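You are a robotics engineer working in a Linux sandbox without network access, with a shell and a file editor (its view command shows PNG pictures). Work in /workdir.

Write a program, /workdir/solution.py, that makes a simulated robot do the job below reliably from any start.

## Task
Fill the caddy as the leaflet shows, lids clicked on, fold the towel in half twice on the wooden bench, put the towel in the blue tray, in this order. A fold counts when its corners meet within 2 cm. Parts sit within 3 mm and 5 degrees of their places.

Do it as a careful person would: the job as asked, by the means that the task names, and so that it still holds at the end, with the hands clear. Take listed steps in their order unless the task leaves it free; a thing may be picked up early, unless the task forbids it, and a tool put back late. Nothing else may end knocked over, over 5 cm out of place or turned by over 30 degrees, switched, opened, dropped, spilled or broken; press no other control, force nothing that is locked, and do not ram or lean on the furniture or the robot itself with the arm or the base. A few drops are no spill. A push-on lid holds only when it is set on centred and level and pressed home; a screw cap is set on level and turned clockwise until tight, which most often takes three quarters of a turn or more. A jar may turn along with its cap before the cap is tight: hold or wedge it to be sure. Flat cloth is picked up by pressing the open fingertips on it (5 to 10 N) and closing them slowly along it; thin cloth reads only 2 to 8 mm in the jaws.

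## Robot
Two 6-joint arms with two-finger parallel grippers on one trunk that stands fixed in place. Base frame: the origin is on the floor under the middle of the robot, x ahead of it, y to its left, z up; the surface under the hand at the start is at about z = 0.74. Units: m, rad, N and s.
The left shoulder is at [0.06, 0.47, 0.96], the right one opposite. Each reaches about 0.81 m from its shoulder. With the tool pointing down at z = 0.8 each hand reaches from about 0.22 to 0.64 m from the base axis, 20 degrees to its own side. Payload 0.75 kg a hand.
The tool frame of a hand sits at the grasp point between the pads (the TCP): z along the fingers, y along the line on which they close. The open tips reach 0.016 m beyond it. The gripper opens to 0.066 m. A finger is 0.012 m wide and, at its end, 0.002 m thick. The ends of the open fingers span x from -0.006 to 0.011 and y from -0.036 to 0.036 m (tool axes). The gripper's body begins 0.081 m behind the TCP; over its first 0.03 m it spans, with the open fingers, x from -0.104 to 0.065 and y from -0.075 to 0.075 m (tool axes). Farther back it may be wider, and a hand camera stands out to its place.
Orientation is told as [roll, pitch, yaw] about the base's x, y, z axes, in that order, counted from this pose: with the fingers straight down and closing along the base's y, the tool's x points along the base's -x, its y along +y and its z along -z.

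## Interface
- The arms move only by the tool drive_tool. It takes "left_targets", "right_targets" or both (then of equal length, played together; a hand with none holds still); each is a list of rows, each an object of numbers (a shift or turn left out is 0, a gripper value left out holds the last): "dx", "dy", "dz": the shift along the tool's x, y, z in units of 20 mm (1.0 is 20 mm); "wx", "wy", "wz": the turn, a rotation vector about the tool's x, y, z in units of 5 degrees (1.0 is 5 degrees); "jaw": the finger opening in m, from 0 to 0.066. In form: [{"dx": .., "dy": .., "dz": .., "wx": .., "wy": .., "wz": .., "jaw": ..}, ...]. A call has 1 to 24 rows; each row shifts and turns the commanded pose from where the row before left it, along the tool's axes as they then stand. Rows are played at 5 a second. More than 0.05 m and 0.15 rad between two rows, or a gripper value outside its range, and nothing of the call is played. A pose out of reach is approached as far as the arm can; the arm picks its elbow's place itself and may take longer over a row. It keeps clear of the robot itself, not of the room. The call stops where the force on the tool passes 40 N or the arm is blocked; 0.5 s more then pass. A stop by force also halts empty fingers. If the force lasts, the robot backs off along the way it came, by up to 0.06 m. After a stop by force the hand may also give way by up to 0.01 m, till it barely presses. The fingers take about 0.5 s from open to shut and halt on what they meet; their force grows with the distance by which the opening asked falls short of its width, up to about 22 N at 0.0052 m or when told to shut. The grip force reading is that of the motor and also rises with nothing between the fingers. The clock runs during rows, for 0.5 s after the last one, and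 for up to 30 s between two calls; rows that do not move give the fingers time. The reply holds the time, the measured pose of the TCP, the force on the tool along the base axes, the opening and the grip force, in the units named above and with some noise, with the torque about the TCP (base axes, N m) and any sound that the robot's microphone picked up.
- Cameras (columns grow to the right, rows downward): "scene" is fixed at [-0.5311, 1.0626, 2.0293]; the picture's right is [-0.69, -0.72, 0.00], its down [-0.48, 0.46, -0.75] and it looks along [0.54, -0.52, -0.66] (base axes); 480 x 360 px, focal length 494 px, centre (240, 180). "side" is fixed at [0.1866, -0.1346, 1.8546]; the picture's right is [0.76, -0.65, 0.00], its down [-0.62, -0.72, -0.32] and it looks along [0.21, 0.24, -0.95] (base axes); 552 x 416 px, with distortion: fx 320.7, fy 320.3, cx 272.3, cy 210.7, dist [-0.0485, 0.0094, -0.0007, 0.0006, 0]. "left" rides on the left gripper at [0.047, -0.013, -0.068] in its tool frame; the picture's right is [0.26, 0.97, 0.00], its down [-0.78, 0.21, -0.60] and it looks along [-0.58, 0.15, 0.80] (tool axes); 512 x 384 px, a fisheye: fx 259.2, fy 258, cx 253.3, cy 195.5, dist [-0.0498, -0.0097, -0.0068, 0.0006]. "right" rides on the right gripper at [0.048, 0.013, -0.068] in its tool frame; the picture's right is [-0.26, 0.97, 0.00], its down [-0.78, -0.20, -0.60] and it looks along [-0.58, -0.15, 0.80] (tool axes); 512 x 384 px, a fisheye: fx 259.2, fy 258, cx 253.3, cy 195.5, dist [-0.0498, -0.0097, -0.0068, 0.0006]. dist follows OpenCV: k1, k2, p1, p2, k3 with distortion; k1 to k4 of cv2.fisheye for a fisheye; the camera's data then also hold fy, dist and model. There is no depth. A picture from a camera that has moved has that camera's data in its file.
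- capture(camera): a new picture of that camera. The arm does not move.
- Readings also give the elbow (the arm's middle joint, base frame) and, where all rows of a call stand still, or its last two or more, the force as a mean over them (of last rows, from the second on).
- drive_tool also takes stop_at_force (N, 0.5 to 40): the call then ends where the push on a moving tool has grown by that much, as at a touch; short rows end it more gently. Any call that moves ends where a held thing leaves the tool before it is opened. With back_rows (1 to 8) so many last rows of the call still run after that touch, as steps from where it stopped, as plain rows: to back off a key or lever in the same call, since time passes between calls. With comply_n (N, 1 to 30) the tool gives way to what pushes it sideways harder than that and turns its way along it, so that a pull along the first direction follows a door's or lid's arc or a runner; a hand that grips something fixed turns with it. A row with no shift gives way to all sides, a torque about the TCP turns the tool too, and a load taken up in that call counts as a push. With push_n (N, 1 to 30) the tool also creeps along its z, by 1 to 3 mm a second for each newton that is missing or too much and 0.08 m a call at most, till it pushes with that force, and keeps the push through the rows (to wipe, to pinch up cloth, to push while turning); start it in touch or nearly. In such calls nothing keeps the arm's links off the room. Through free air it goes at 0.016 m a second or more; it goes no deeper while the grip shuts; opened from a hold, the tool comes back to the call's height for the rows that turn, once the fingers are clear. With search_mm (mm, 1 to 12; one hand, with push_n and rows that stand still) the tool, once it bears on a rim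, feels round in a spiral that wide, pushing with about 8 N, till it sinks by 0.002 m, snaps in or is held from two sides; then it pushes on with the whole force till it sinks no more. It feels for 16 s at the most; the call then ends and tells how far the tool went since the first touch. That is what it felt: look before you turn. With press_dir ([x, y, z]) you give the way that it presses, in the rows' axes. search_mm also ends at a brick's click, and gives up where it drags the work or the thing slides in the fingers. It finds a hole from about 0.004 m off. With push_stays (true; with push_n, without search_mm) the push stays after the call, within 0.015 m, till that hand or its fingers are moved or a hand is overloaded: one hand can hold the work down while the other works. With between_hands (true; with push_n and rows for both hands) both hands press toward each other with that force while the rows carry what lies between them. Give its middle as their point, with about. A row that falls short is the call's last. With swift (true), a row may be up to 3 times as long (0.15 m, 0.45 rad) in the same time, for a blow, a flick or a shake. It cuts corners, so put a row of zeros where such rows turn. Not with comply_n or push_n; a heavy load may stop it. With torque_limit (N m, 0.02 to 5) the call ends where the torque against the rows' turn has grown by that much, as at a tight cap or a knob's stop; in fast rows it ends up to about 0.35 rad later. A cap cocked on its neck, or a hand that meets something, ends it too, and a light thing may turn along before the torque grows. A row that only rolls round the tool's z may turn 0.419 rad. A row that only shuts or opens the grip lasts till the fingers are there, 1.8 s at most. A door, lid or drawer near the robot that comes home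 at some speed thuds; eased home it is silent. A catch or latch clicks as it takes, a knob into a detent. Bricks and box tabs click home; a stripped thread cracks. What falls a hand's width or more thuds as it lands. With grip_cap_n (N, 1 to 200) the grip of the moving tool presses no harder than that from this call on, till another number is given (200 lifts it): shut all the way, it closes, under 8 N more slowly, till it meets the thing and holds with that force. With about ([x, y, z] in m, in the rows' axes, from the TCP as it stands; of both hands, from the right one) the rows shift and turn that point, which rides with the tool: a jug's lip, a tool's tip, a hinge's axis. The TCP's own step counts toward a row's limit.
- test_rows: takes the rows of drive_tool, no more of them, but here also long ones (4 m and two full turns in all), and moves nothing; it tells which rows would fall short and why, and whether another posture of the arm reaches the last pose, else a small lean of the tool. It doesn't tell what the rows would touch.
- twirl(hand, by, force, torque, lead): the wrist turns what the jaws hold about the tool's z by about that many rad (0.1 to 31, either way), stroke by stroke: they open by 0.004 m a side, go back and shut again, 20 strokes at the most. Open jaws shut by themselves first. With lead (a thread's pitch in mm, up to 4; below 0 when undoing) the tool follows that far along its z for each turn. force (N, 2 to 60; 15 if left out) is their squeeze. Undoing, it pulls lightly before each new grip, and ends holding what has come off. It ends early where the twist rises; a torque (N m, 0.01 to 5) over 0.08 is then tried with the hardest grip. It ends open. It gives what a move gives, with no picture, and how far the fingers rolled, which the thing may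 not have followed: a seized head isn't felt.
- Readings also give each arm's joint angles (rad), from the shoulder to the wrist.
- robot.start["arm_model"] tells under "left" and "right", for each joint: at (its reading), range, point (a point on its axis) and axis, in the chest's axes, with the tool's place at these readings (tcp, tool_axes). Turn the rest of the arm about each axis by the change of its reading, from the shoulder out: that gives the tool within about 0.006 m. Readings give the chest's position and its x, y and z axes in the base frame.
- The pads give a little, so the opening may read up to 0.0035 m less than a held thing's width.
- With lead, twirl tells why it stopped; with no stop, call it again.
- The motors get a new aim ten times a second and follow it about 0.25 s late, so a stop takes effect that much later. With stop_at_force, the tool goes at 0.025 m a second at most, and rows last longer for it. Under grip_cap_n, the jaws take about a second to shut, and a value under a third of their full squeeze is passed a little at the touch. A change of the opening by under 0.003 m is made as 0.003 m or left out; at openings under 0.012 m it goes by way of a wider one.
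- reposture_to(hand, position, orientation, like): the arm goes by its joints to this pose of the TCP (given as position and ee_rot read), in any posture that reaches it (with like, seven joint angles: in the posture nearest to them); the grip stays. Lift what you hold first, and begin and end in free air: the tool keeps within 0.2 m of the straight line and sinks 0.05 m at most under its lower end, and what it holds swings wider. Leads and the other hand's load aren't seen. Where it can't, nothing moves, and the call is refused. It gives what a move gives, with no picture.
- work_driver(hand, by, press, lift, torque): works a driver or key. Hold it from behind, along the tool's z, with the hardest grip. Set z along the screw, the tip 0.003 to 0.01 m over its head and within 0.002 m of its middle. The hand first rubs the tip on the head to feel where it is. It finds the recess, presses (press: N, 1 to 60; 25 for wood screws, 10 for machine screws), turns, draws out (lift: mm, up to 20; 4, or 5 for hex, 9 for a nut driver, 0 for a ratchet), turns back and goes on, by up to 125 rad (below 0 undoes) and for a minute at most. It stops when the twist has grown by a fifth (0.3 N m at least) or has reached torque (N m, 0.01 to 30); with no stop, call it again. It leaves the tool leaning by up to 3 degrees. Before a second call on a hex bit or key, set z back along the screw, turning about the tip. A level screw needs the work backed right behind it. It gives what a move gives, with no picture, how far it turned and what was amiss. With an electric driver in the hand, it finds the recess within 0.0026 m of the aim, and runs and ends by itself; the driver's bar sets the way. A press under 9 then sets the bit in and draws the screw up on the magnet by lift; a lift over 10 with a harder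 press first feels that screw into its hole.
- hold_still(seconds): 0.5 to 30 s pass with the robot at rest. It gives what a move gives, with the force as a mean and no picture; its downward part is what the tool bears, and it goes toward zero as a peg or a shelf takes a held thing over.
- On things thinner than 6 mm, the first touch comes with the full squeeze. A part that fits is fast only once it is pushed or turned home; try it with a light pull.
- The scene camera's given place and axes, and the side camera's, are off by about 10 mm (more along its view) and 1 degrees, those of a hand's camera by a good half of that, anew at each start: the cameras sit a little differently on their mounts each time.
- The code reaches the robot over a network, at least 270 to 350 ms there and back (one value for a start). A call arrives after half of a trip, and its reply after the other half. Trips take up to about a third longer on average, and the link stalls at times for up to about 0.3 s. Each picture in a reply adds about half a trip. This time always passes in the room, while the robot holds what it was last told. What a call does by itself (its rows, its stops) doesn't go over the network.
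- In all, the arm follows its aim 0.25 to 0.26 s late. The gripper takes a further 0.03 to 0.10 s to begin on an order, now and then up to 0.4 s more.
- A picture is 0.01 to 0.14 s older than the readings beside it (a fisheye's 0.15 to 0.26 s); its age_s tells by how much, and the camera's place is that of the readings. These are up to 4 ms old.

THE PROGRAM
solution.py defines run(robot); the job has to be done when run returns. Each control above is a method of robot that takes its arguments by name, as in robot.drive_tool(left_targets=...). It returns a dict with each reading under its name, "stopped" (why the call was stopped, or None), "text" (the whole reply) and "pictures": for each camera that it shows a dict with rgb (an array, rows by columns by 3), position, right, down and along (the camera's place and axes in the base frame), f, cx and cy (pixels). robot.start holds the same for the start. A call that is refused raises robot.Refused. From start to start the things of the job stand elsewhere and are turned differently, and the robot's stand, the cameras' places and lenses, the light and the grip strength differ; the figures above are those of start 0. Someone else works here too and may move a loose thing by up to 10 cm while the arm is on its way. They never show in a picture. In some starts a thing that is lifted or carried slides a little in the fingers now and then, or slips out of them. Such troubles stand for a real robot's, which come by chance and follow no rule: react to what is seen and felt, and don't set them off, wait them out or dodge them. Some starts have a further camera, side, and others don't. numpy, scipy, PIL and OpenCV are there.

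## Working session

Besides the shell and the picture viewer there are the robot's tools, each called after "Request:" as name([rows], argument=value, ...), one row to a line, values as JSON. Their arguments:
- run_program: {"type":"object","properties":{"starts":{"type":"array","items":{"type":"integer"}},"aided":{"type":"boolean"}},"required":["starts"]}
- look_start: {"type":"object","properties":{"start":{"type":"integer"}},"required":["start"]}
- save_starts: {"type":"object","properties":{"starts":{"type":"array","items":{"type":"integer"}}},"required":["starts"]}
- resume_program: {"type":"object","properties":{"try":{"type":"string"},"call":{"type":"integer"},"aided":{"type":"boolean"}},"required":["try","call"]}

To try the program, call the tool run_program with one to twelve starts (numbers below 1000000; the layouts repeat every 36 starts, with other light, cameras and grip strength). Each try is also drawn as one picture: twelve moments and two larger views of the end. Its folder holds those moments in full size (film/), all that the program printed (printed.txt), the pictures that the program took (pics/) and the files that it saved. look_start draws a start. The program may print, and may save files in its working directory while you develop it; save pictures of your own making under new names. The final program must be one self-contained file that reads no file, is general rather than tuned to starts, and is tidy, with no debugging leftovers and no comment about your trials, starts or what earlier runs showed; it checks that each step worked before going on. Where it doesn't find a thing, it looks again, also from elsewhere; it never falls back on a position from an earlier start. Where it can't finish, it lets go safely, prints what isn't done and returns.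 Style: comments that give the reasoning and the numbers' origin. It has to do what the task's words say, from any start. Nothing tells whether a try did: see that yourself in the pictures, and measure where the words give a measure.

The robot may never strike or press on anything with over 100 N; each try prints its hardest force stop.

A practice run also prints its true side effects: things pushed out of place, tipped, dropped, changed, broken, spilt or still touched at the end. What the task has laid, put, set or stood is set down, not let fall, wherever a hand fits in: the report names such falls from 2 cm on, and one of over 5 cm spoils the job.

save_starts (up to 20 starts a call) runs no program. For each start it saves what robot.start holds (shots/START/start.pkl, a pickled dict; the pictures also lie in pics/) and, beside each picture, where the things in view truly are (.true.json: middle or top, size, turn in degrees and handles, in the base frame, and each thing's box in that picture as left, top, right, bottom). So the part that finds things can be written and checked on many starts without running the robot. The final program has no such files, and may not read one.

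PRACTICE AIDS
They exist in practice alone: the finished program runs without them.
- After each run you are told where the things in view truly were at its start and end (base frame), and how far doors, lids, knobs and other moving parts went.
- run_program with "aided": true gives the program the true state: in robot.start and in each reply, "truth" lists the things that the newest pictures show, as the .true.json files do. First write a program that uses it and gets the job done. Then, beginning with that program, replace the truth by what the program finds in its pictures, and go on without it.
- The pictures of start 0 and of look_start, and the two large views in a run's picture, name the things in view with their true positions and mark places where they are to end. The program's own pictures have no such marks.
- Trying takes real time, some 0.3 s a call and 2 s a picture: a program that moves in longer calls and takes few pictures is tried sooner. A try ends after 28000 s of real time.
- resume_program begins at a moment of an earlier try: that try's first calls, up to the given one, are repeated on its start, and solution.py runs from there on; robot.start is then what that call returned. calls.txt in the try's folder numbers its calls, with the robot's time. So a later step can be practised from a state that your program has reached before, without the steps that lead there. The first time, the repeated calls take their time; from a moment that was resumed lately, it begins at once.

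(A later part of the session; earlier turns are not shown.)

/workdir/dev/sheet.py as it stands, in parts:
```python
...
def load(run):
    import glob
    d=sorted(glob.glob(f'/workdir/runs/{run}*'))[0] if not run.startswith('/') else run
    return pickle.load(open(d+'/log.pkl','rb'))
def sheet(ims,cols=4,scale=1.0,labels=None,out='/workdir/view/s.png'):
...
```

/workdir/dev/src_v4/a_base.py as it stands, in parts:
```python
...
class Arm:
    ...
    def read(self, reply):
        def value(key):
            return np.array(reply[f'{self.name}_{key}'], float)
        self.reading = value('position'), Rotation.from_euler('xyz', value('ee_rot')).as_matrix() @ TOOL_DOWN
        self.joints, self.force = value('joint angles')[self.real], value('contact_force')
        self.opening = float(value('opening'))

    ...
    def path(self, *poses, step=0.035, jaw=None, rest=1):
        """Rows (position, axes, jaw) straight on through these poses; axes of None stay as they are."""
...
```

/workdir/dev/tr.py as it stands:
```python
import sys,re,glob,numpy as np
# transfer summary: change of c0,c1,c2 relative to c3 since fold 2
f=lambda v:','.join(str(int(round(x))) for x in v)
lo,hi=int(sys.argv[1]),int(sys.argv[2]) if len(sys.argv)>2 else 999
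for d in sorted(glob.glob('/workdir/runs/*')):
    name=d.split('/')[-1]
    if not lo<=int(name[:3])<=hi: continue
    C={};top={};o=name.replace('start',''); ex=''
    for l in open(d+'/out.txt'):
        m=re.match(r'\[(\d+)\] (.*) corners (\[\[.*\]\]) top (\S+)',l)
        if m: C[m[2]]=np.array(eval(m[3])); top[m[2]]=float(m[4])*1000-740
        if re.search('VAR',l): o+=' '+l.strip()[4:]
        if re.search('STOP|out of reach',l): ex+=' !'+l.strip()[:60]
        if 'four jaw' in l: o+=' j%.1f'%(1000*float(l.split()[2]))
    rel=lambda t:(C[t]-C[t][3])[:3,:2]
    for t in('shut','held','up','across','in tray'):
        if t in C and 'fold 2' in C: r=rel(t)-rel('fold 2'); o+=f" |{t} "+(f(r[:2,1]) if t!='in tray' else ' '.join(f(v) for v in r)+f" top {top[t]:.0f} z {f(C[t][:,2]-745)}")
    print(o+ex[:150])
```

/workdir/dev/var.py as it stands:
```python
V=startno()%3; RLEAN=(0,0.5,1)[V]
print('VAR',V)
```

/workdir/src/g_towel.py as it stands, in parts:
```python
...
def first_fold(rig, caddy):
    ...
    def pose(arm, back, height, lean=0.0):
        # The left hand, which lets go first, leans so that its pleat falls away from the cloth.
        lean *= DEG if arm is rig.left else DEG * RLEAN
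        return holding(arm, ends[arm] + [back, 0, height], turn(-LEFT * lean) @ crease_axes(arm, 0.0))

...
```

```bash
cd /workdir; sed -i 's/lean \*= DEG if arm is rig.left else DEG \* RLEAN/lean *= DEG if arm is rig.left else 0/' src/g_towel.py; grep -n "lean \*=" src/g_towel.py; : > dev/var.py; cat dev/sol_tr.py; echo ------; cat dev/sol_rel.py; echo -----; cat dev/queue.json | head -c 600; echo; cat dev/sheet.py; cat dev/replay.py; ls runs | tail -40 | tr '\n' ' '
```

```text
111:        lean *= DEG if arm is rig.left else 0
exec(open('/workdir/dev/x.py').read()); exec(open('/workdir/dev/res.py').read())
def scoop(rig,arm,point,outward,width,tilt,gap,depth,push=6.0):
    ahead=np.cross(outward,UP); ahead*=np.sign(ahead[0])
    rig.move(arm,holding(arm,at_height(point,BENCH_Z+0.08),tool_axes(angle_of(ahead))),jaw=OPEN,rest=2)
    rig.robot.tag='hover'; end=cloth_end(rig.look(arm),at_height(point,BENCH_Z+0.014),outward,0.0); print('edge',end)
    if end is None: return None
    point=at_height(point+outward*end,BENCH_Z)
    axes=turn(np.cross(UP,outward)*tilt)@tool_axes(angle_of(ahead))
    axes=arm.leaned(at_height(point-outward*depth,BENCH_Z+TIP),axes,ahead)
    inward=axes[:,1]*np.sign(-axes[:,1]@outward)
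    def pose(out,h,jaw): return tips_at(point+outward*out+UP*h+inward*jaw/2,axes)
    for h,step in((0.04,0.02),(0.02,0.01),(0.016,0.01)): rig.move(arm,pose(gap,h,width),step=step,jaw=width)
    rig.play({arm:arm.path(pose(gap,0,width),step=0.005,rest=0)+[(*pose(gap,0,width),width,push/2)]*2},free=False)
    h=arm.position[2]-arm.goal[0][2]; show(rig,arm,'touch')
    rig.play({arm:[(*pose(gap,h,width),width,push)]},free=False); rig.robot.tag='touch'; rig.look(arm)
    jaws=[*np.arange(width-0.0035,0,-0.0035),0,0,0]
    def row(jaw,f): return (*pose(gap-(gap+depth)*(1-jaw/width),h,jaw),jaw,f)
    for _ in range(3):
        if rig.play({arm:[row(j,push) for j in jaws]},free=False): break
        jaws=[j for j in jaws if j<arm.opening]+[0]
    show(rig,arm,'shut'); snap(rig,'shut',arm)
    rig.play({arm:[row(0,push/2)]+arm.path((row(0,0)[0]+UP*0.02,None),step=0.007)})
    return point-outward*depth,axes
def transfer(rig,packet,tray,c):
    right=rig.right; snap(rig,'fold 2')
    rig.robot.tag='packet'
    packet,views=find_near(rig,'folded towel',[right],cloth_evidence,packet,0.07,12*DEG); ahead,across=packet.ways
    length=either(cloth_end(views[right],packet.middle,across,PACKET[1]/2),PACKET[1]/2)
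    held,axes=scoop(rig,right,packet.middle-across*PACKET[1]/2+ahead*c.get('fwd',0)/1000,-across,c['w']/1000,c['tilt']*DEG,c['gap']/1000,c['d']/1000)
    trailing=(packet.middle-held)@across+length
    print('four jaw',right.opening,'trail',trailing); snap(rig,'held',right)
    line=tray.middle+tray.ways[0]*np.clip((held-tray.middle)@tray.ways[0],-0.03,0.03)
    def tips(point,z,tilt,bearing=tray.bearing): return holding(right,at_height(point,z),tool_axes(bearing,tilt*DEG,bearing+90*DEG))
    end=0.103-0.010-trailing; t=c['tilt']; H=0.74+c.get('h',100)/1000
    rig.move(right,tips(held-across*0.015,0.79,t,packet.bearing),tips(held-across*0.06,H,t,packet.bearing),step=0.012); snap(rig,'up',right)
    rig.move(right,tips(line+tray.ways[1]*0.02,H,t),tips(line+tray.ways[1]*end,TRAY_FLOOR+0.04,t),step=0.012)
    snap(rig,'across',right)
    rig.move(right,tips(line+tray.ways[1]*max(end+0.01,-0.082),TRAY_FLOOR+0.022,10),step=0.008)
    release_cloth(rig,[right])
    rig.move(right,(at_height(tray.middle-AHEAD*0.09,0.93),TOOL_DOWN),jaw=OPEN,rest=2)
    snap(rig,'in tray',right)
def run(robot):
    sp,rig,packet,tray,c=thaw(robot)
    try: transfer(rig,packet,tray,c)
    except Trouble as e: print('STOP',e)
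    finally: sp.save()
------
exec(open('/workdir/dev/x.py').read())
def flip(rig, strip, tray, inset, W, release):
    left, right = rig.arms
    gap = 0.004
    rig.robot.tag='strip'
    strip, views = find_near(rig, 'folded towel', rig.arms, cloth_evidence, strip, 0.05, 9 * DEG)
    ahead, across = strip.ways
    corners = {arm: strip.middle + ahead * STRIP[0] / 2 + across * arm.side * STRIP[1] / 2 for arm in rig.arms}
    corners = {arm: either(cloth_corner(views[arm], corner, ahead, across * arm.side), corner) for arm, corner in corners.items()}
    across = unit(corners[left] - corners[right]); ahead = np.cross(across, UP)
    rig.move(left, (np.array([corners[left][0] - 0.12, 0.22, 0.95]), tool_axes(-30 * DEG)))
    edge = pinch_edge(rig, right, corners[right] - ahead * inset, -across, W, EDGE_TILT * DEG, gap)
    print('two jaw',right.opening)
    axes = tool_axes(angle_of(ahead))
    def tips(point, z, lean=0): return holding(right, at_height(point, z), turn(np.cross(across,UP)*lean*DEG)@axes)
    held = edge + across * (W - gap)
    drawn = max(0.0, corners[left][1] - (tray.middle[1] + TRAY[1] / 2 + PACKET[1] + 0.04))
    snap(rig,'held',right)
    rig.move(right, (at_height(held - across * 0.04, 0.80), axes), (at_height(held - across * (drawn - 0.12), 0.985), axes), step=0.012, rest=2)
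    snap(rig,'up')
    corner = corners[left] - across * drawn
    rig.move(left, holding(left, at_height(corner - ahead * 0.10 + across * 0.05, 0.90), tool_axes(-30 * DEG)), rest=2)
    rig.robot.tag='static'
    corner = either(cloth_corner(rig.look(left), corner, ahead, across, 0.06), corner)
    rig.move(left, (np.array([0.33, 0.30, 0.98]), tool_axes(-30 * DEG)))
    offset = ahead * (inset - 0.004) + across * (W - OVERSHOOT)
    rig.move(right, tips(corner - offset - across * 0.20, 0.95), tips(corner - offset - across * 0.12, 0.90), step=0.012, rest=2)
    corner = either(cloth_corner(rig.look(right), corner, ahead, across, 0.02), corner)
    end = corner - offset
    release(rig,tips,end,corner,ahead,across)
    packet = Patch(corner - across * PACKET[1] / 2 - ahead * PACKET[0] / 2, angle_of(ahead), PACKET)
    rig.move(right, (right.goal[0] + UP * 0.06, None), tips(packet.middle - ahead * 0.04, 0.93), jaw=0.03, rest=0)
    rig.move(right, right.goal, jaw=OPEN, rest=2)
    snap(rig,'fold 2',right)
    return packet
def watch(rig,corner,ahead,across):
    left=rig.left; ax=tool_axes(-115*DEG,22*DEG); p=corner+ahead*0.045+across*0.075
    rig.move(left,holding(left,at_height(p+across*0.04,0.93),ax),holding(left,at_height(p,0.775),ax),rest=2)
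def old(rig,tips,end,corner,ahead,across):
    left,right=rig.arms
    rig.move(right, tips(end - across * 0.04, 0.82), step=0.012, rest=2)
    watch(rig,corner,ahead,across); snap(rig,'r0',left)
    rig.move(right, tips(end, 0.758), step=0.012, rest=2); snap(rig,'r1',left)
    rig.grip([right], [0.01, 0.02, 0.03, 0.03]); snap(rig,'r2',left)
    for i,d in enumerate((0.02,0.04,0.06)):
        rig.move(right, tips(end + across * d, 0.754), step=0.01, rest=0); snap(rig,f'r{3+i}',left)
    rig.move(left,(left.goal[0]+[0,0.05,0.18],None))
def run(robot):
    sp=Spy(robot); rig=Rig(sp); n=startno()
    t=[t for t in robot.start['truth'] if 'caddy' in t['name']]
    caddy=Caddy(at_height(t[0]['centre'],.74),about_z((t[0]['yaw']+90)*DEG)) if t else Caddy([0.35,0.4,.74])
    inset=[0.065,0.085][n%2]; print('VAR',inset)
    try:
        strip,tray=first_fold(rig,caddy); packet=flip(rig,strip,tray,inset,0.055,old)
    finally: sp.save()
-----
[{"w": 50, "tilt": 30, "gap": 10, "d": 30, "h": 70}]
import sys,pickle,cv2,numpy as np
def load(run):
    import glob
    d=sorted(glob.glob(f'/workdir/runs/{run}*'))[0] if not run.startswith('/') else run
    return pickle.load(open(d+'/log.pkl','rb'))
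def sheet(ims,cols=4,scale=1.0,labels=None,out='/workdir/view/s.png'):
    H=max(i.shape[0] for i in ims); W=max(i.shape[1] for i in ims); L=[]
    for k,im in enumerate(ims):
        c=np.zeros((H,W,3),np.uint8); c[:im.shape[0],:im.shape[1]]=im
        c=cv2.resize(c,None,fx=scale,fy=scale,interpolation=cv2.INTER_CUBIC if scale>1 else cv2.INTER_AREA)
        if labels: cv2.putText(c,str(labels[k]),(4,18),0,0.6,(0,255,0),2)
        L.append(c)
    while len(L)%cols: L.append(L[0]*0)
    cv2.imwrite(out,np.vstack([np.hstack(L[i:i+cols]) for i in range(0,len(L),cols)])[:,:,::-1])
if __name__=='__main__':
    L=load(sys.argv[1]); idx=eval(sys.argv[2]) if len(sys.argv)>2 else range(len(L['pics']))
    idx=[i for i in idx if i<len(L['pics'])]
    sheet([L['pics'][i]['rgb'] for i in idx],int(sys.argv[3]) if len(sys.argv)>3 else 4,float(sys.argv[4]) if len(sys.argv)>4 else 1,[f"{i} {L['pics'][i]['tag']}" for i in idx])
# rebuilds the arms' state at the end of fold 2 of a logged run, by replaying its rows
import sys,os,pickle
exec(open('/workdir/dev/x.py').read())
class Done(Exception): pass
class Fake:
    Refused=Exception
    def __init__(s,L,n): s.L=L; s.start=L['start']; s.i=0; s.n=n; s.pics={p['call']:p for p in L['pics']}
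    def __getattr__(s,name):
        def f(**kw):
            if s.i>=s.n: raise Done()
            c=s.L['log'][s.i]; s.i+=1; assert c['name']==name,(s.i,c['name'],name)
            r=dict(c['reply'])
            if name=='capture': r['pictures']={kw['camera']:s.pics[s.i]}
            return r
        return f
def freeze(rig):
    out=[]
    for a in rig.arms:
        d={k:v for k,v in vars(a).items() if k not in('robot','mount')}; d['mount']=({k:v for k,v in a.mount.lens.items() if k in('f','fy','cx','cy','dist')},a.mount.position,a.mount.axes); out.append(d)
    return out
if __name__=='__main__':
    src=open(sys.argv[1]).read().split('\n',1)[1]
    for name in sys.argv[2:]:
        d='/workdir/runs/'+name; L=pickle.load(open(d+'/log.pkl','rb')); S=pickle.load(open(d+'/state.pkl','rb'))
        os.makedirs('/tmp/r/'+name,exist_ok=True); os.chdir('/tmp/r/'+name); out=sys.stdout
        exec(src); keep={}
        def put_in_tray(rig,p,t): keep['arms']=freeze(rig); raise Trouble('x')
        Spy.save=lambda s:None
        globals()['run'](Fake(L,10**6)); sys.stdout=out
        S['arms']=keep['arms']; pickle.dump(S,open(d+'/state.pkl','wb')); print(d,S['call'])
063_start159 063_start160 063_start161 063_start162 064_start163 064_start164 064_start165 064_start166 064_start167 064_start168 064_start169 064_start170 064_start171 064_start172 064_start173 064_start174 065_start175 065_start176 065_start177 065_start178 065_start179 065_start180 065_start181 065_start182 065_start183 065_start184 065_start185 065_start186 066_start187 066_start188 066_start189 066_start190 066_start191 066_start192 066_start193 066_start194 066_start195 066_start196 066_start197 066_start198 
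```

```bash
cd /workdir; cat src/e_clothsee.py; cat src/b_calib.py | head -120
```

```text
# ---------------------------------------------------------------- seeing the towel and the tray

TOWEL = np.array([0.32, 0.46])      # spread out, along x and y
TRAY = np.array([0.286, 0.216])     # outside of its rim
TRAY_RIM, TRAY_FLOOR = 0.77, 0.745


class Patch:
    """A level rectangle: its middle, the bearing of its first side, and its size."""

    def __init__(self, middle, bearing, size):
        self.middle, self.bearing, self.size = middle, bearing, np.array(size)
        self.ways = np.array([along(bearing), along(bearing + 90 * DEG)])

    def grid(self, step):
        first, second = (np.arange(-round(side / step / 2), round(side / step / 2) + 1) * step for side in self.size)
        return self.middle + first[:, None, None] * self.ways[0] + second[:, None] * self.ways[1]

    def holds(self, points, margin):
        return (np.abs((points - self.middle) @ self.ways.T) < self.size / 2 + margin).all(-1)


def tray_evidence(view):
    """1 where the view shows the tray's blue, -1 elsewhere. Overexposed, it still has 0.7 and the towel 0.5 at most."""
    red, blue, _ = np.moveaxis(view.tint, -1, 0)
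    return np.where((blue - red > 0.68) & (blue > 0.48), 1.0, -1.0)


def cloth_evidence(view):
    """1 where the view shows cloth, whose white and red are both bluer than wood; -1 on wood or the tray."""
    red, blue, light = np.moveaxis(view.tint, -1, 0)
    telling = (light > -1.1) | ((light > -2.0) & (blue < -0.25))    # wood in deep shadow is all the yellower
    evidence = np.where(telling, np.clip((blue - 0.17) / 0.1, -1, 1), 0)
    return np.where(tray_evidence(view) > 0, -1, evidence)


def tray_or_cloth_evidence(view):
    return np.maximum(tray_evidence(view), cloth_evidence(view))


def find_patch(views, evidence, guess, slack, swing):
    """The rectangle near the guess that is best filled with the evidence and best framed by its lack."""
    step, frame = 0.003, 5
    images = [evidence(view) for view in views]
    inner = tuple(np.round(guess.size[::-1] / step).astype(int) // 2 * 2 + 1)
    outer = tuple(side + 2 * frame for side in inner)
    best = None
    for bearing in guess.bearing + np.arange(-swing, swing + 1e-6, 1.5 * DEG):
        points = Patch(guess.middle, bearing, guess.size + 2 * (slack + frame * step)).grid(step)
        votes = np.clip(sum(view.at(points, image) for view, image in zip(views, images)), -1, 1)
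        inside, whole = (cv2.boxFilter(votes, -1, box, normalize=False, borderType=cv2.BORDER_CONSTANT)
                         for box in (inner, outer))
        filled = inside / np.prod(inner)
        score = filled - 0.5 * (whole - inside) / (np.prod(outer) - np.prod(inner))
        cell = np.unravel_index(np.argmax(score), score.shape)
        if best is None or score[cell] > best[0]:
            best = score[cell], filled[cell], Patch(points[cell], bearing, guess.size)
    return best[2] if best[1] > 0.45 else None


def cloth_end(view, point, way, expected, slack=0.035):
    """How far the cloth reaches from the point along that way; None unless its edge shows against the ground."""
    reach = np.arange(expected - slack, expected + slack, 0.001)
    points = point + reach[:, None, None] * way + np.linspace(-0.012, 0.012, 9)[:, None] * np.cross(UP, way)
    profile = view.at(points, cloth_evidence(view)).mean(1)
    drop = np.convolve(profile, np.repeat([-1, 1], 8) / 16, 'valid')     # over 8 mm on either side
    if drop.max() < 0.6:
        return None
    return reach[np.argmax(drop) + 8] - 0.0005


def halfway(view, point, way, length):
    """The point moved along that way to halfway between the cloth's two edges; None if neither shows."""
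    ahead, behind = (cloth_end(view, point, sign * way, length / 2) for sign in (1, -1))
    shifts = [sign * (end - length / 2) for sign, end in ((1, ahead), (-1, behind)) if end is not None]
    return point + way * np.mean(shifts) if shifts else None


def same_spot(far_view, point, near_view):
    """Where the near view shows the bit of cloth that the far view shows at this point, by its checks.

    The checks repeat every 40 mm, so the search stays within 16 mm.
    """
    span, size = 16, 0.11
    pattern = []
    for view, side in ((far_view, size), (near_view, size + span / 500)):
        points = Patch(point, 0.0, (side, side)).grid(0.001)
        cloth = view.at(points, cloth_evidence(view)) > 0.5
        if cloth.mean() < 0.15:
            return None
        red = np.minimum(view.at(points, view.tint[..., 0]), 0.35)
        pattern.append(np.where(cloth, red - red[cloth].mean(), 0).astype(np.float32))
    match = cv2.matchTemplate(pattern[1], pattern[0], cv2.TM_CCORR_NORMED)
    cell = np.array(np.unravel_index(np.argmax(match), match.shape))
    same_spot.debug = match.max(), cell - span  #D
    if match.max() < 0.25 or np.abs(cell - span).max() == span:
        return None
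    return point + np.r_[cell - span, 0] / 1000


def cloth_corner(view, guess, bearing, slack, covered=None):
    """The cloth's corner near the guess that points between this bearing and its left; None if none shows.

    Cloth within the patch covered doesn't count, as it may belong to a layer below.
    """
    inner, outer = 22, 10   # mm of cloth within the corner and of wood round it
    points = Patch(at_height(guess, BENCH_Z + 0.002), bearing, [2 * (slack + inner / 1000)] * 2).grid(0.001)
    votes = view.at(points, cloth_evidence(view))
    if covered is not None:
        votes = np.where(covered.holds(points, 0.004), np.minimum(votes, 0), votes)
    beyond = np.mgrid[-inner:inner + 1, -inner:inner + 1].max(0)
    inside, ring = beyond <= 0, (beyond > 0) & (beyond <= outer)
    kernel = (inside / inside.sum() - ring / ring.sum()) / 2
    score = cv2.matchTemplate(votes.astype(np.float32), kernel.astype(np.float32), cv2.TM_CCORR)
    row, column = np.unravel_index(np.argmax(score), score.shape)
    cloth_corner.q = score.max()  #D
    return points[row + inner, column + inner] if score.max() > 0.6 else None     # a straight edge scores 0.55


def lies_in(view, tray):
    """Whether the view shows a folded towel's worth of cloth in the tray, and next to none round it."""
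    points = Patch(tray.middle, tray.bearing, tray.size + 0.08).grid(0.002)
    cloth = view.at(points, cloth_evidence(view)) > 0.5
    inside = tray.holds(points, 0.012)      # what stands up against a wall shows beyond it
    print('in tray',cloth[inside].sum()*0.002**2/(TOWEL.prod()/4),cloth[~inside].sum()/cloth[inside].sum())  #D
    return cloth[inside].sum() * 0.002 ** 2 > 0.6 * TOWEL.prod() / 4 and cloth[~inside].sum() < 0.1 * cloth[inside].sum()


# ---------------------------------------------------------------- calibration on the bench's edges

# The bench top measures 0.68 by 1.30 m and stands square to the robot, its middle within 0.1 m of the place below.
BENCH_HALF = np.array([0.34, 0.65, 0])
BENCH_MIDDLE = np.array([0.56, 0.03, BENCH_Z])
OUTWARD = np.array([[-1.0, 0, 0], [0, 1, 0], [0, -1, 0]])    # its back edge lies in shadow


def bench_edges(view):
    """For each edge of the bench that the view shows: its outward way and pixels along it."""
    wood = grow(grow(view.is_wood(), -2), 2)
    inner = np.argwhere(grow(wood, -2))[::23, ::-1]
    rim = np.argwhere(wood & ~grow(wood, -1) & ~grow(view.hidden, 4))[:, ::-1]
    rim = rim[(rim > 5).all(1) & (rim < np.array(wood.shape[::-1]) - 6).all(1)]
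    rim, inner = (pixels[view.camera.rays(pixels)[:, 2] < -0.3] for pixels in (rim, inner))
    rim_rays, inner_rays, places = view.camera.rays(rim), view.camera.rays(inner), view.camera.on_plane(rim)
    slack = 0.11 + 0.4 * np.linalg.norm(places - view.camera.position, axis=1) ** 2   # 6 degrees, seen aslant
    smooth = cv2.GaussianBlur(view.rgb.astype(np.float32), (0, 0), 0.8)
    pick = np.random.default_rng(0)
    for outward in OUTWARD:
        near = np.flatnonzero(np.abs((places - BENCH_MIDDLE) @ outward - BENCH_HALF @ np.abs(outward)) < slack)
        if len(near) < 60:
            continue
        # A straight edge and the camera span a plane. Try those through pairs of rim pixels: the bench's
        # edge runs about the right way, has many rim pixels on it and next to no wood beyond it.
        normals = unit(np.cross(*rim_rays[pick.choice(near, (2, 800))]))
        normals *= np.sign(normals @ outward)[:, None]
        square = unit(normals * [1, 1, 0]) @ outward > math.cos(16 * DEG)
        on = np.abs(normals @ rim_rays[near].T) < 0.005
        score = on.sum(1) * square * ((normals @ inner_rays.T > 0.01).mean(1) < 0.01)
        if score.max() < 60:
            continue
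        chosen = near[on[np.argmax(score)]]
        chosen = chosen[np.argsort(places[chosen] @ np.cross(outward, UP))]
        chosen = chosen[np.linspace(0, len(chosen) - 1, 16).astype(int)]
        # The mask ends a little early, as colours blur: go on to the steepest change.
        across = unit(view.camera.project(view.camera.position + rim_rays[chosen] + normals[np.argmax(score)] * 0.01)
                      - rim[chosen])
        steps = np.arange(-2, 4.6, 0.25)
        profile = sample(smooth, rim[chosen, None] + across[:, None] * steps[:, None])
        change = np.linalg.norm(profile[:, 4:] - profile[:, :-4], axis=-1)
        yield outward, rim[chosen] + across * steps[2:-2][np.argmax(change, 1), None]


def calibrate(views):
    """Finds each arm's wrist error from views of the bench's edges. Returns the bench's middle."""
    arms = list(dict.fromkeys(view.arm for view in views))
    whose = [arms.index(view.arm) for view in views]
    seen = [(i, outward, ray) for i, view in enumerate(views)
            for outward, pixels in bench_edges(view) for ray in view.arm.mount.rays(pixels)]
    index, outward, rays = (np.array(column) for column in zip(*seen))
    spins = np.array([view.arm.wrist_axes(view.joints) for view in views])
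    positions, readings = (np.array([view.reading[k] for view in views]) for k in (0, 1))
    mounts = np.array([view.arm.mount.position for view in views])
    size = 2 + 6 * len(arms)

    # The unknowns count in their expected sizes: the bench's place 0.1 m, wrist offsets 3 degrees,
    # the mount's turn 0.5 degrees, and a single view's own error 0.6 degrees and 2 mm.
    def unpack(x):
        per_arm, per_view = x[2:size].reshape(-1, 6), x[size:].reshape(-1, 6)
        return (BENCH_MIDDLE + np.r_[x[:2], 0] * 0.1, per_arm[:, :3] * 3 * DEG, per_arm[:, 3:] * 0.5 * DEG,
                per_view[:, :3] * 0.6 * DEG, per_view[:, 3:] * 0.002)

    def tool_turns(wrists, strays):
        first, second, third = (turns(spins[:, k] * wrists[whose, k, None]) for k in range(3))
        return turns(strays) @ first @ second @ third @ readings

    def residuals(x):
        middle, wrists, twists, strays, shifts = unpack(x)
        axes = tool_turns(wrists, strays)
        eyes = (positions + shifts + np.einsum('nij,nj->ni', axes, mounts))[index]
        gap = ((middle - eyes) * outward).sum(1) + np.abs(outward) @ BENCH_HALF
        normals = unit(outward * (eyes[:, 2:] - BENCH_Z) + UP * gap[:, None])
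        miss = np.einsum('nij,nj,ni->n', (axes @ turns(twists)[whose])[index], rays, normals) / 0.004
        return np.r_[x, miss / (1 + (miss / limit) ** 2) ** 0.45]

    x = np.zeros(size + 6 * len(views))
    for limit in (30, 6, 2):    # pixels; ever less weight for what lies far off
        x = least_squares(residuals, x, method='lm', ftol=1e-3).x
    middle, wrists, twists, strays, _ = unpack(x)
    for arm, wrist, twist in zip(arms, wrists, twists):
        arm.wrist_error, arm.mount = wrist, arm.mount.moved(twist=twist)
        arm.wood = np.median([view.wood for view in views if view.arm is arm], 0)
        arm.goal = arm.position, arm.axes
    for view, axes in zip(views, tool_turns(wrists, strays)):
        view.place(axes)
    calibrate.debug = x[size:].reshape(-1, 6), residuals(x)[len(x):], index, outward, twists  #D
    return middle


# Where the left hand looks from (the right one mirrors it): place, yaw and lean. Between them they show
# the whole working area and two edges of the bench, with each wrist joint turned differently.
LOOKOUTS = [((0.30, 0.22, 1.06), -10, -10), ((0.32, 0.38, 1.02), -40, 0), ((0.47, 0.28, 1.03), -100, 0)]


def survey(rig, shift=(0, 0, 0)):
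    """Looks over the bench with both hands and calibrates them on the way. Returns the views."""
    views = []
    for place, yaw, lean in LOOKOUTS:
        rig.play({arm: arm.path((np.add(place, shift) * [1, arm.side, 1], tool_axes(yaw * DEG * arm.side, lean * DEG)),
                                jaw=OPEN, rest=2) for arm in rig.arms})
        rig.robot.tag='cal'  #D
        views += [rig.look(arm) for arm in rig.arms]
    rig.bench = calibrate(views)
    return views
```

```bash
cd /workdir; cat dev/res.py; cd dev; python sc2.py 64 2>&1 | cut -c1-170; cd ..; du -sh runs; df -h /workdir | tail -1
```

```text
# resumed experiments: thaw the rig, pop a configuration
import json
def thaw(robot):
    n=startno(); d=sorted(glob.glob(f'/workdir/runs/*_start{n}/state.pkl'))[0]; S=pickle.load(open(d,'rb'))
    sp=Spy(robot); rig=Rig.__new__(Rig); rig.robot=sp; rig.text=''; rig.arms=[]
    for v in S['arms']:
        a=Arm.__new__(Arm); vars(a).update(v); a.robot=sp; a.mount=Camera(*v['mount']); rig.arms.append(a)
    rig.left,rig.right=rig.arms
    sp.last={'t':0}
    Q=json.load(open('/workdir/dev/queue.json')); cfg=Q.pop(0); json.dump(Q,open('/workdir/dev/queue.json','w')); print('VAR',json.dumps(cfg).replace('"','').replace(': ','='))
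    P=lambda v:Patch(v['middle'],v['bearing'],v['size'])
    return sp,rig,P(S['packet']),P(S['tray']),cfg
163 0 w35 gap 6 travel 26 z 9.7 3.2 jaw 7.0 len 238 hem 74 c1-c0 [ 5. -9.] shift [  4. -11.] [ 4. -6.]
164 0 w36 gap 11 travel 31 z -2.5 6.6 jaw 3.4 len 235 hem 69 c1-c0 [2. 3.] shift [0. 4.] [-1.  4.]
165 0 w36 gap 7 travel 25 z 5.7 1.4 jaw 6.0 len 235 hem 78 c1-c0 [ 1. -4.] shift [  3. -15.] [ 1. -8.]
166 0 w36 gap 12 travel 28 z -1.6 2.3 jaw 4.6 len 222 hem 76 c1-c0 [  5. -10.] shift [0. 2.] [0. 1.]
167 0 w36 gap 10 travel 26 z 1.7 5.3 jaw 7.0 len 230 hem 73 c1-c0 [  4. -16.] shift [  9. -21.] [  5. -10.]
168 0 w36 gap 8 travel 26 z 4.1 3.7 jaw 4.4 len 228 hem 76 c1-c0 [1. 1.] shift [ 4. -9.] [ 0. -1.]
169 0 w36 gap 8 travel 25 z 1.7 2.2 jaw 6.3 len 231 hem 73 c1-c0 [ 6. -3.] shift [  3. -11.] [ 1. -9.]
170 0 w36 gap None travel 27 z 0.1 2.1 jaw 5.1 len 232 hem 78 c1-c0 [ 4. -1.] shift [ 4. -9.] [ 2. -6.]
171 0 w36 gap None travel 27 z 2.2 3.6 jaw 5.1 len 235 hem 71 c1-c0 [ 2. -1.] shift [0. 4.] [-1.  4.]
172 0 w36 gap 9 travel 27 z 4.4 5.8 jaw 3.5 len 231 hem 79 c1-c0 [ 3. -3.] shift [0. 1.] [0. 1.]
173 0 w36 gap 11 travel 26 z -1.7 2.7 jaw 2.7 len 228 hem 78 c1-c0 [2. 0.] shift [0. 2.] [0. 1.]
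174 0 w36 gap 12 travel 28 z 0.2 1.8 jaw 4.2 len 231 hem 77 c1-c0 [-1. -6.] shift [0. 5.] [1. 3.]
175 0 w36 gap None travel 27 z -0.1 0.7 jaw 0.0 len 235 hem 76 c1-c0 [ 4. -4.] shift MISS 
175 1 w36 gap None travel 30 z -0.5 0.9 jaw 0.0 len 235 hem 73 c1-c0 [ 4. -4.] shift MISS 
175 2 w36 gap None travel 35 z -0.4 0.7 jaw 0.0 len 234 hem 75 c1-c0 [ 4. -3.] shift MISS 
175 3 w35 gap 14 travel 41 z -0.1 0.5 jaw 0.0 len 239 hem 75 c1-c0 [ 3. -2.] shift MISS 
176 0 w36 gap None travel 27 z -0.6 1.2 jaw 0.8 len 237 hem 71 c1-c0 [-12.   3.] shift MISS 
176 1 w36 gap 10 travel 31 z -0.8 0.9 jaw 0.0 len 236 hem 71 c1-c0 [-14.   7.] shift MISS 
176 2 w36 gap 13 travel 35 z -0.8 0.9 jaw 0.0 len 236 hem 75 c1-c0 [-14.   7.] shift MISS 
176 3 w36 gap 12 travel 41 z -1.0 0.5 jaw 1.6 len 234 hem 75 c1-c0 [-14.   7.] shift [ 36. -35.] [-1. -2.]
177 0 w36 gap 10 travel 28 z 3.1 5.6 jaw 3.2 len 231 hem 76 c1-c0 [ 3. -1.] shift [0. 1.] [0. 1.]
178 0 w36 gap 12 travel 26 z 3.9 0.7 jaw 0.0 len 234 hem 77 c1-c0 [  4. -13.] shift MISS 
178 1 w36 gap 12 travel 31 z 3.9 0.6 jaw 0.0 len 239 hem 72 c1-c0 [  4. -12.] shift MISS 
178 2 w36 gap 11 travel 34 z 4.1 0.7 jaw 0.0 len 238 hem 77 c1-c0 [  4. -11.] shift MISS 
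178 3 w35 gap 12 travel 42 z 4.1 0.5 jaw 0.0 len 238 hem 78 c1-c0 [  4. -11.] shift MISS 
179 0 w36 gap None travel 27 z 2.4 0.5 jaw 0.0 len 237 hem 77 c1-c0 [-7.  5.] shift MISS 
179 1 w36 gap 11 travel 30 z 2.4 0.5 jaw 0.0 len 238 hem 76 c1-c0 [-7.  5.] shift MISS 
179 2 w36 gap None travel 37 z 2.3 0.7 jaw 0.0 len 235 hem 83 c1-c0 [-7.  5.] shift MISS 
179 3 w36 gap 10 travel 42 z 2.2 1.5 jaw 0.0 len 236 hem 78 c1-c0 [-7.  5.] shift MISS 
180 0 w36 gap 10 travel 27 z 2.6 5.3 jaw 4.0 len 225 hem 78 c1-c0 [ 4. -2.] shift [-2.  2.] [-1.  1.]
181 0 w36 gap 11 travel 29 z 3.5 4.0 jaw 2.3 len 235 hem 78 c1-c0 [ 1. -3.] shift [-2. -8.] [-4.  0.]
182 0 w36 gap 13 travel 28 z 1.9 0.9 jaw 0.0 len 237 hem 82 c1-c0 [ 3. -4.] shift MISS 
182 1 w36 gap 11 travel 31 z 1.7 0.9 jaw 0.0 len 240 hem 81 c1-c0 [ 3. -3.] shift MISS 
182 2 w35 gap 11 travel 35 z 1.3 1.0 jaw 0.0 len 239 hem 85 c1-c0 [ 3. -2.] shift MISS 
182 3 w36 gap 11 travel 41 z 1.8 0.8 jaw 0.0 len 234 hem 82 c1-c0 [ 3. -3.] shift MISS 
184 0 w36 gap None travel 27 z -0.2 3.0 jaw 4.1 len 230 hem 75 c1-c0 [ 2. -3.] shift [  1. -13.] [-1. -6.]
185 0 w36 gap None travel 28 z -2.1 3.2 jaw 4.8 len 224 hem 76 c1-c0 [-6.  2.] shift [-1. -2.] [-2. -2.]
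186 0 w36 gap 12 travel 28 z 5.7 3.5 jaw 4.7 len 233 hem 71 c1-c0 [1. 5.] shift [0. 3.] [-2.  2.]
187 0 w36 gap 11 travel 29 z 0.7 4.0 jaw 4.9 len 229 hem 74 c1-c0 [1. 1.] shift [2. 1.] [-1.  1.]
189 0 w36 gap None travel 27 z 0.1 4.7 jaw 4.0 len 234 hem 71 c1-c0 [  3. -21.] shift [  8. -12.] [5. 3.]
190 0 w36 gap None travel 25 z 1.0 1.8 jaw 0.0 len 229 hem 81 c1-c0 [1. 0.] shift MISS 
190 1 w39 gap None travel 32 z 0.9 3.4 jaw 5.0 len 233 hem 74 c1-c0 [-5.  9.] shift [ 12. -10.] [-1.  1.]
192 0 w36 gap 9 travel 28 z 2.1 2.3 jaw 4.6 len 224 hem 71 c1-c0 [ 4. -9.] shift [0. 1.] [1. 2.]
193 0 w36 gap 8 travel 27 z -0.2 2.5 jaw 6.7 len 232 hem 78 c1-c0 [0. 1.] shift [ 0. -5.] [-1. -3.]
195 0 w36 gap None travel 29 z -3.9 5.8 jaw 3.3 len 231 hem 79 c1-c0 [-1.  4.] shift [-1.  0.] [-1. -1.]
196 0 w36 gap 9 travel 25 z 2.2 2.6 jaw 5.1 len 235 hem 73 c1-c0 [4. 0.] shift [  4. -12.] [ 1. -6.]
198 0 w36 gap None travel 28 z 1.4 3.7 jaw 3.4 len 226 hem 78 c1-c0 [-9. -7.] shift [ 22. -19.] [ 0. -1.]
13G	runs
/dev/vda        252G   15G   67G  19% /
```

```bash
cd /workdir/dev; cat > /tmp/v.py <<'E'
import pickle,sys; sys.path.insert(0,'/workdir/dev')
from sheet import sheet
R=pickle.load(open('sc2.pkl','rb'))
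ims=[];lab=[]
for want in [('164',0),('165',0),('167',0),('173',0),('190',0),('198',0)]:
    r=[r for r in R if (r[0],r[1])==want][0]
    for im in r[5:7]: ims.append(im[100:384,80:440]); lab.append(f'{r[0]} j{r[3]*1000:.1f} {None if r[4] is None else r[4][0].round()}')
sheet(ims,4,1.2,lab)
E
python /tmp/v.py
```

```text
(no output)
```

View /workdir/view/s.png

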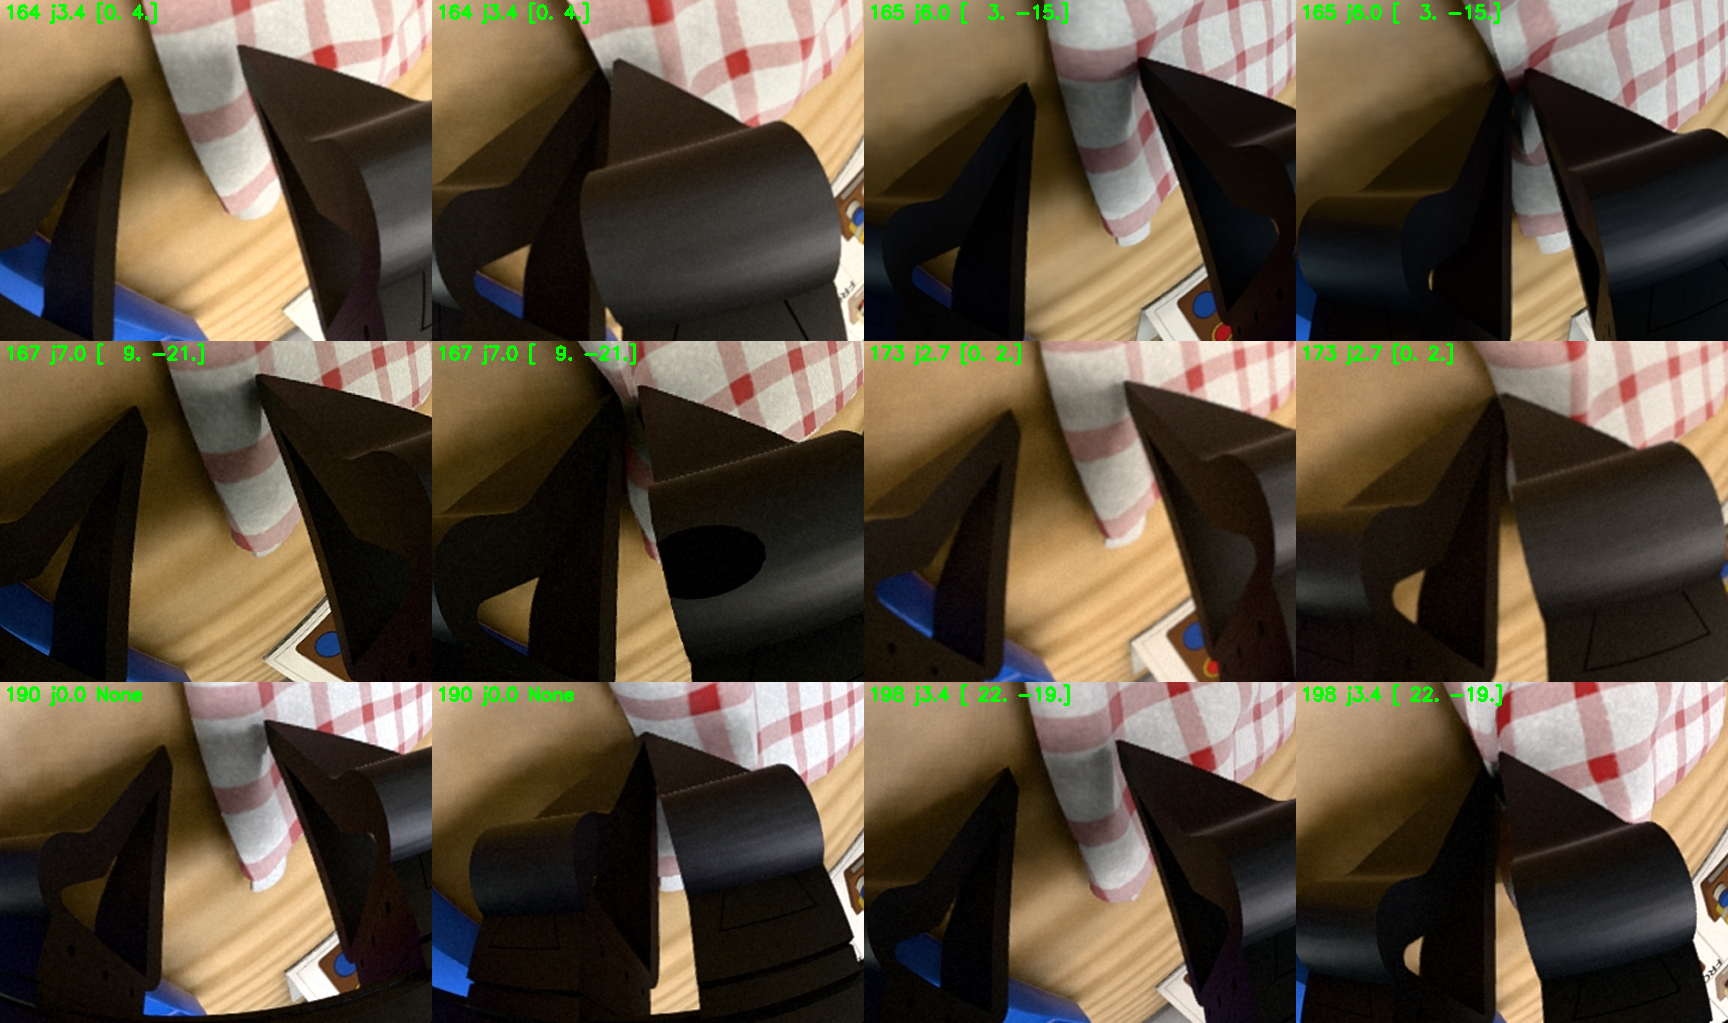

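```bash
cd /workdir; for d in runs/0[3-5]*; do if grep -q "^VAR.*=" $d/out.txt 2>/dev/null; then echo $d; fi; done | cut -c6-8 | sort -u | tr '\n' ' '; echo; python dev/tr.py 38 58 2>/dev/null | grep "=" | cut -c1-190 | head -70
```

```text
055 056 057 058 
055_137 {w=50, tilt=30, gap=10, d=30} j5.4 |shut 0,1 |held -1,0 |up -6,-1 |across -16,-7 |in tray 0,-16 -5,-7 1,-1 top 49 z 2,1,2,1
056_137 {w=50, tilt=40, gap=10, d=28} j3.7 |shut -1,0 |held 0,0 |up -3,-2 |across -15,-8 |in tray -2,-15 -6,-8 1,-1 top 57 z 2,1,2,1
057_137 {w=40, tilt=30, gap=10, d=22} j4.3 |shut -3,0 |held -3,0 |up -5,-2 |across -13,-6 |in tray -1,-13 -5,-6 1,0 top 59 z 2,1,2,1
058_137 {w=60, tilt=30, gap=10, d=40} j10.9 |shut 0,0 |held 0,0 |up -6,-5 |across -21,-18 |in tray -3,-21 -4,-18 1,-3 top 54 z 2,1,2,1
```

```bash
cd /workdir; for r in $(ls runs | cut -c1-3 | sort -u); do n=$(ls -d runs/${r}_* | wc -l); v=$(cat runs/${r}_*/out.txt 2>/dev/null | grep "^VAR" | sort -u | cut -c5-50 | head -4 | tr '\n' ';'); echo "$r n=$n $v"; done | awk 'NF>2' ; grep -n "def put_in_tray" -A42 dev/src_v3/g_towel.py | cut -c1-170; grep -n "def pinch_edge" -A25 dev/src_v3/*.py | cut -c1-190
```

```text
039 n=12 0.044 {'left': 0.032, 'right': 0.02};0.066 {'left': 0.032, 'right': 0.02};
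040 n=12 0.038 -3 0.07;0.038 -3 0.096;0.055 -3 0.07;0.055 -3 0.096;
041 n=9 0.044 14;0.044 9;0.056 14;0.056 9;
043 n=4 0.04 {'left': 0.02, 'right': 0.022};0.04 {'left': 0.02, 'right': 0.032};0.044 {'left': 0.02, 'right': 0.022};0.044 {'left': 0.02, 'right': 0.032};
045 n=8 0.046 {'left': 0.018, 'right': 0.09} 0;0.046 {'left': 0.018, 'right': 0.09} 1;0.046 {'left': 0.018, 'right': 0.104} 0;0.046 {'left': 0.018, 'right': 0.104} 1;
046 n=6 0.044 0.062 0.225;0.044 0.08 0.225;
047 n=4 0.065;0.085;
049 n=8 0.06;0.074;
050 n=8 0.066 0.041;0.066 0.048;
051 n=4 0;1;
052 n=2 0;1;
053 n=4 0 0;0 1;1 0;1 1;
054 n=4 0;1;
055 n=1 {w=50, tilt=30, gap=10, d=30};
056 n=1 {w=50, tilt=40, gap=10, d=28};
057 n=1 {w=40, tilt=30, gap=10, d=22};
058 n=1 {w=60, tilt=30, gap=10, d=40};
059 n=6 36 30 10 17;36 40 10 12;
063 n=9 0;1;2;
064 n=12 0;1;2;
066 n=12 0;1;2;
159:def put_in_tray(rig, packet, tray):
160-    """Draws the towel over the tray's rim by its last fold. Hanging free, its layers would fan out."""
161-    right, gap = rig.right, 0.006
162-    for _ in range(TRIES):
163-        rig.robot.tag='packet'  #D
164-        packet, views = find_near(rig, 'folded towel', [right], cloth_evidence, packet, 0.07, 12 * DEG)
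165-        ahead, across = packet.ways
166-        length = either(cloth_end(views[right], packet.middle, across, PACKET[1] / 2), PACKET[1] / 2)
167-        rig.move(right, holding(right, at_height(tray.middle + [-0.06, 0.06, 0], 0.95), TOOL_DOWN), rest=2)
168-        rig.robot.tag='tray'  #D
169-        tray, _ = find_near(rig, 'tray', [right], tray_evidence, tray, 0.11, 12 * DEG)
170-        edge = pinch_edge(rig, right, packet.middle - across * PACKET[1] / 2, -across, PACKET_PINCH, PACKET_TILT * DEG, gap)
171-        if edge is not None:
172-            break
173-        rig.move(right, holding(right, at_height(packet.middle - ahead * 0.04, 0.93), TOOL_DOWN), jaw=OPEN, rest=2)
174-    else:
175-        raise Trouble('the folded towel cannot be picked up')
176-    held = edge + across * (PACKET_PINCH - gap)
177-    trailing = (packet.middle - held) @ across + length
178-    print('four jaw',right.opening,'trail',trailing); snap(rig,'held',right)  #D
179-    line = tray.middle + tray.ways[0] * np.clip((held - tray.middle) @ tray.ways[0], -0.03, 0.03)
180-
181-    def tips(point, z, bearing=tray.bearing):
182-        return holding(right, at_height(point, z), tool_axes(bearing))
183-
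184-    # The open end has to drop in clear of the left wall, which is 0.103 m from the middle.
185-    end = 0.103 - 0.014 - trailing
186-    rig.move(right, tips(held - across * 0.015, 0.79, packet.bearing), tips(held - across * 0.06, 0.84, packet.bearing),
187-             tips(line + tray.ways[1] * 0.02, 0.84), tips(line + tray.ways[1] * end, TRAY_FLOOR + 0.033), step=0.012)
188-    snap(rig,'across',right)  #D
189-    rig.move(right, tips(line + tray.ways[1] * max(end + 0.005, -0.08), TRAY_FLOOR + 0.016), step=0.008)
190-    release_cloth(rig, [right])
191-    rig.move(right, (at_height(tray.middle - AHEAD * 0.09, 0.93), TOOL_DOWN), jaw=OPEN, rest=2)
192-    snap(rig,'in tray',right)  #D
dev/src_v3/f_cloth.py:70:def pinch_edge(rig, arm, point, outward, width, tilt, gap):
dev/src_v3/f_cloth.py-71-    """Takes all layers at the edge near this point: one fingertip starts on the bench and sweeps them to the other.
dev/src_v3/f_cloth.py-72-
dev/src_v3/f_cloth.py-73-    The tilt makes up for the layers under the inner fingertip. Returns where the edge lay,
dev/src_v3/f_cloth.py-74-    or None if it wasn't there or wasn't caught.
dev/src_v3/f_cloth.py-75-    """
dev/src_v3/f_cloth.py-76-    ahead = np.cross(outward, UP)
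dev/src_v3/f_cloth.py-77-    ahead *= np.sign(ahead[0])
dev/src_v3/f_cloth.py-78-    axes = turn(np.cross(UP, outward) * tilt) @ tool_axes(angle_of(ahead))
dev/src_v3/f_cloth.py-79-    axes = arm.leaned(at_height(point - outward * width, BENCH_Z + TIP), axes, ahead)
dev/src_v3/f_cloth.py-80-    rig.move(arm, tips_at(at_height(point + outward * (gap - width / 2), BENCH_Z + 0.05), axes), jaw=width, rest=2)
dev/src_v3/f_cloth.py-81-    rig.robot.tag='hover'  #D
dev/src_v3/f_cloth.py-82-    end = cloth_end(rig.look(arm), at_height(point, BENCH_Z + 0.002), outward, 0.0)
dev/src_v3/f_cloth.py-83-    print('edge',end)  #D
dev/src_v3/f_cloth.py-84-    if end is None:
dev/src_v3/f_cloth.py-85-        return None
dev/src_v3/f_cloth.py-86-    point = point + outward * end
dev/src_v3/f_cloth.py-87-    return point if pinch(rig, {arm: (point + outward * (gap - width / 2), axes)}, width, -outward, 8.0) else None
dev/src_v3/f_cloth.py-88-
dev/src_v3/f_cloth.py-89-
dev/src_v3/f_cloth.py-90-def lay_down(rig, ends, way, hanging, lean):
dev/src_v3/f_cloth.py-91-    """Lays hanging cloth flat, so that it trails along that way. ends: arm -> (where the tips end, upright axes).
dev/src_v3/f_cloth.py-92-
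dev/src_v3/f_cloth.py-93-    The hem first meets the ground at a shallow angle, so that every layer trails the same way;
dev/src_v3/f_cloth.py-94-    then the hands sink no faster than they draw, which keeps the cloth from piling up.
dev/src_v3/f_cloth.py-95-    """
```

```bash
cd /workdir; python dev/tr.py 59 60 | cut -c1-150; ls runs/066_start198 runs/055_start137; wc -l runs/066_start198/calls.txt runs/065_start176/calls.txt; tail -32 runs/066_start198/calls.txt | cut -c1-120 | head -14; cat > /tmp/c.py <<'E'
import sys,glob; sys.path.insert(0,'/workdir/dev')
from sheet import load
for d in sorted(glob.glob('/workdir/runs/06[4-6]*')):
    L=load(d); k=[p['call'] for p in L['pics'] if p['tag']=='laid']
    n=len(open(d+'/calls.txt').read().splitlines())
    if k: print(d.split('/')[-1],len(L['log']),n,k[0]+1,L['log'][k[0]]['name'],sum(c['name']=='test_rows' for c in L['log']))
E
python /tmp/c.py
```

```text
059_138 36 40 10 12 j0.0 |in tray 0,0 0,0 0,0 top 31 z 0,0,-3,-4 ![56] STOPPED stopped in row 6 (right hand): the force on the ![57] STOPPED stopped i
059_139 36 30 10 17 j0.0 |in tray 0,0 0,-1 0,-1 top 33 z 0,0,-3,-4
059_140 36 40 10 12 j4.3 |in tray -3,9 -2,3 -2,1 top 47 z 6,6,3,1
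059_141 36 30 10 17 j3.1 |in tray 0,-1 -1,1 -1,0 top 49 z 11,9,2,1
059_142 36 40 10 12 j2.2 |in tray 3,-2 1,2 -1,0 top 48 z 5,4,3,1
059_143 36 30 10 17 j4.3 |in tray 0,-1 -1,-1 -1,0 top 51 z 7,6,3,1
060_144
060_145
runs/055_start137:
calls.txt
film
film.png
log.pkl
out.txt
pics
printed.txt
solution.py

runs/066_start198:
calls.txt
film
film.png
log.pkl
out.txt
pics
printed.txt
solution.py
   80 runs/066_start198/calls.txt
  430 runs/065_start176/calls.txt
  510 total
49 104.8 s drive_tool
50 105.3 s capture
51 107.2 s drive_tool
52 107.6 s capture
53 109.4 s drive_tool
54 111.4 s drive_tool
55 111.8 s capture
56 114.2 s drive_tool
57 118.4 s drive_tool
58 118.8 s capture
59 122.3 s drive_tool
60 122.7 s capture
61 123.5 s capture
62 127.3 s drive_tool
064_start163 94 94 70 drive_tool 0
064_start164 94 94 70 drive_tool 0
064_start165 94 94 70 drive_tool 0
064_start166 94 94 70 drive_tool 0
064_start167 94 94 70 drive_tool 0
064_start168 94 94 70 drive_tool 0
064_start169 94 94 70 drive_tool 0
064_start170 94 94 70 drive_tool 0
064_start171 94 94 70 drive_tool 0
064_start172 94 94 70 drive_tool 0
064_start173 94 94 70 drive_tool 0
064_start174 94 94 70 drive_tool 0
065_start175 474 474 404 drive_tool 103
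065_start176 430 430 355 drive_tool 55
065_start177 325 325 301 drive_tool 17
065_start178 415 415 345 drive_tool 1
065_start179 351 351 281 drive_tool 10
065_start180 328 328 304 drive_tool 1
065_start181 308 308 284 drive_tool 9
065_start182 369 369 299 drive_tool 0
065_start183 389 389 382 drive_tool 96
065_start184 342 342 318 drive_tool 35
065_start185 396 396 372 drive_tool 25
065_start186 346 346 322 drive_tool 1
066_start187 80 80 56 drive_tool 0
066_start189 97 97 73 drive_tool 0
066_start190 97 97 56 drive_tool 0
066_start192 80 80 56 drive_tool 0
066_start193 80 80 56 drive_tool 0
066_start195 80 80 56 drive_tool 0
066_start196 80 80 56 drive_tool 0
066_start198 80 80 56 drive_tool 0
```

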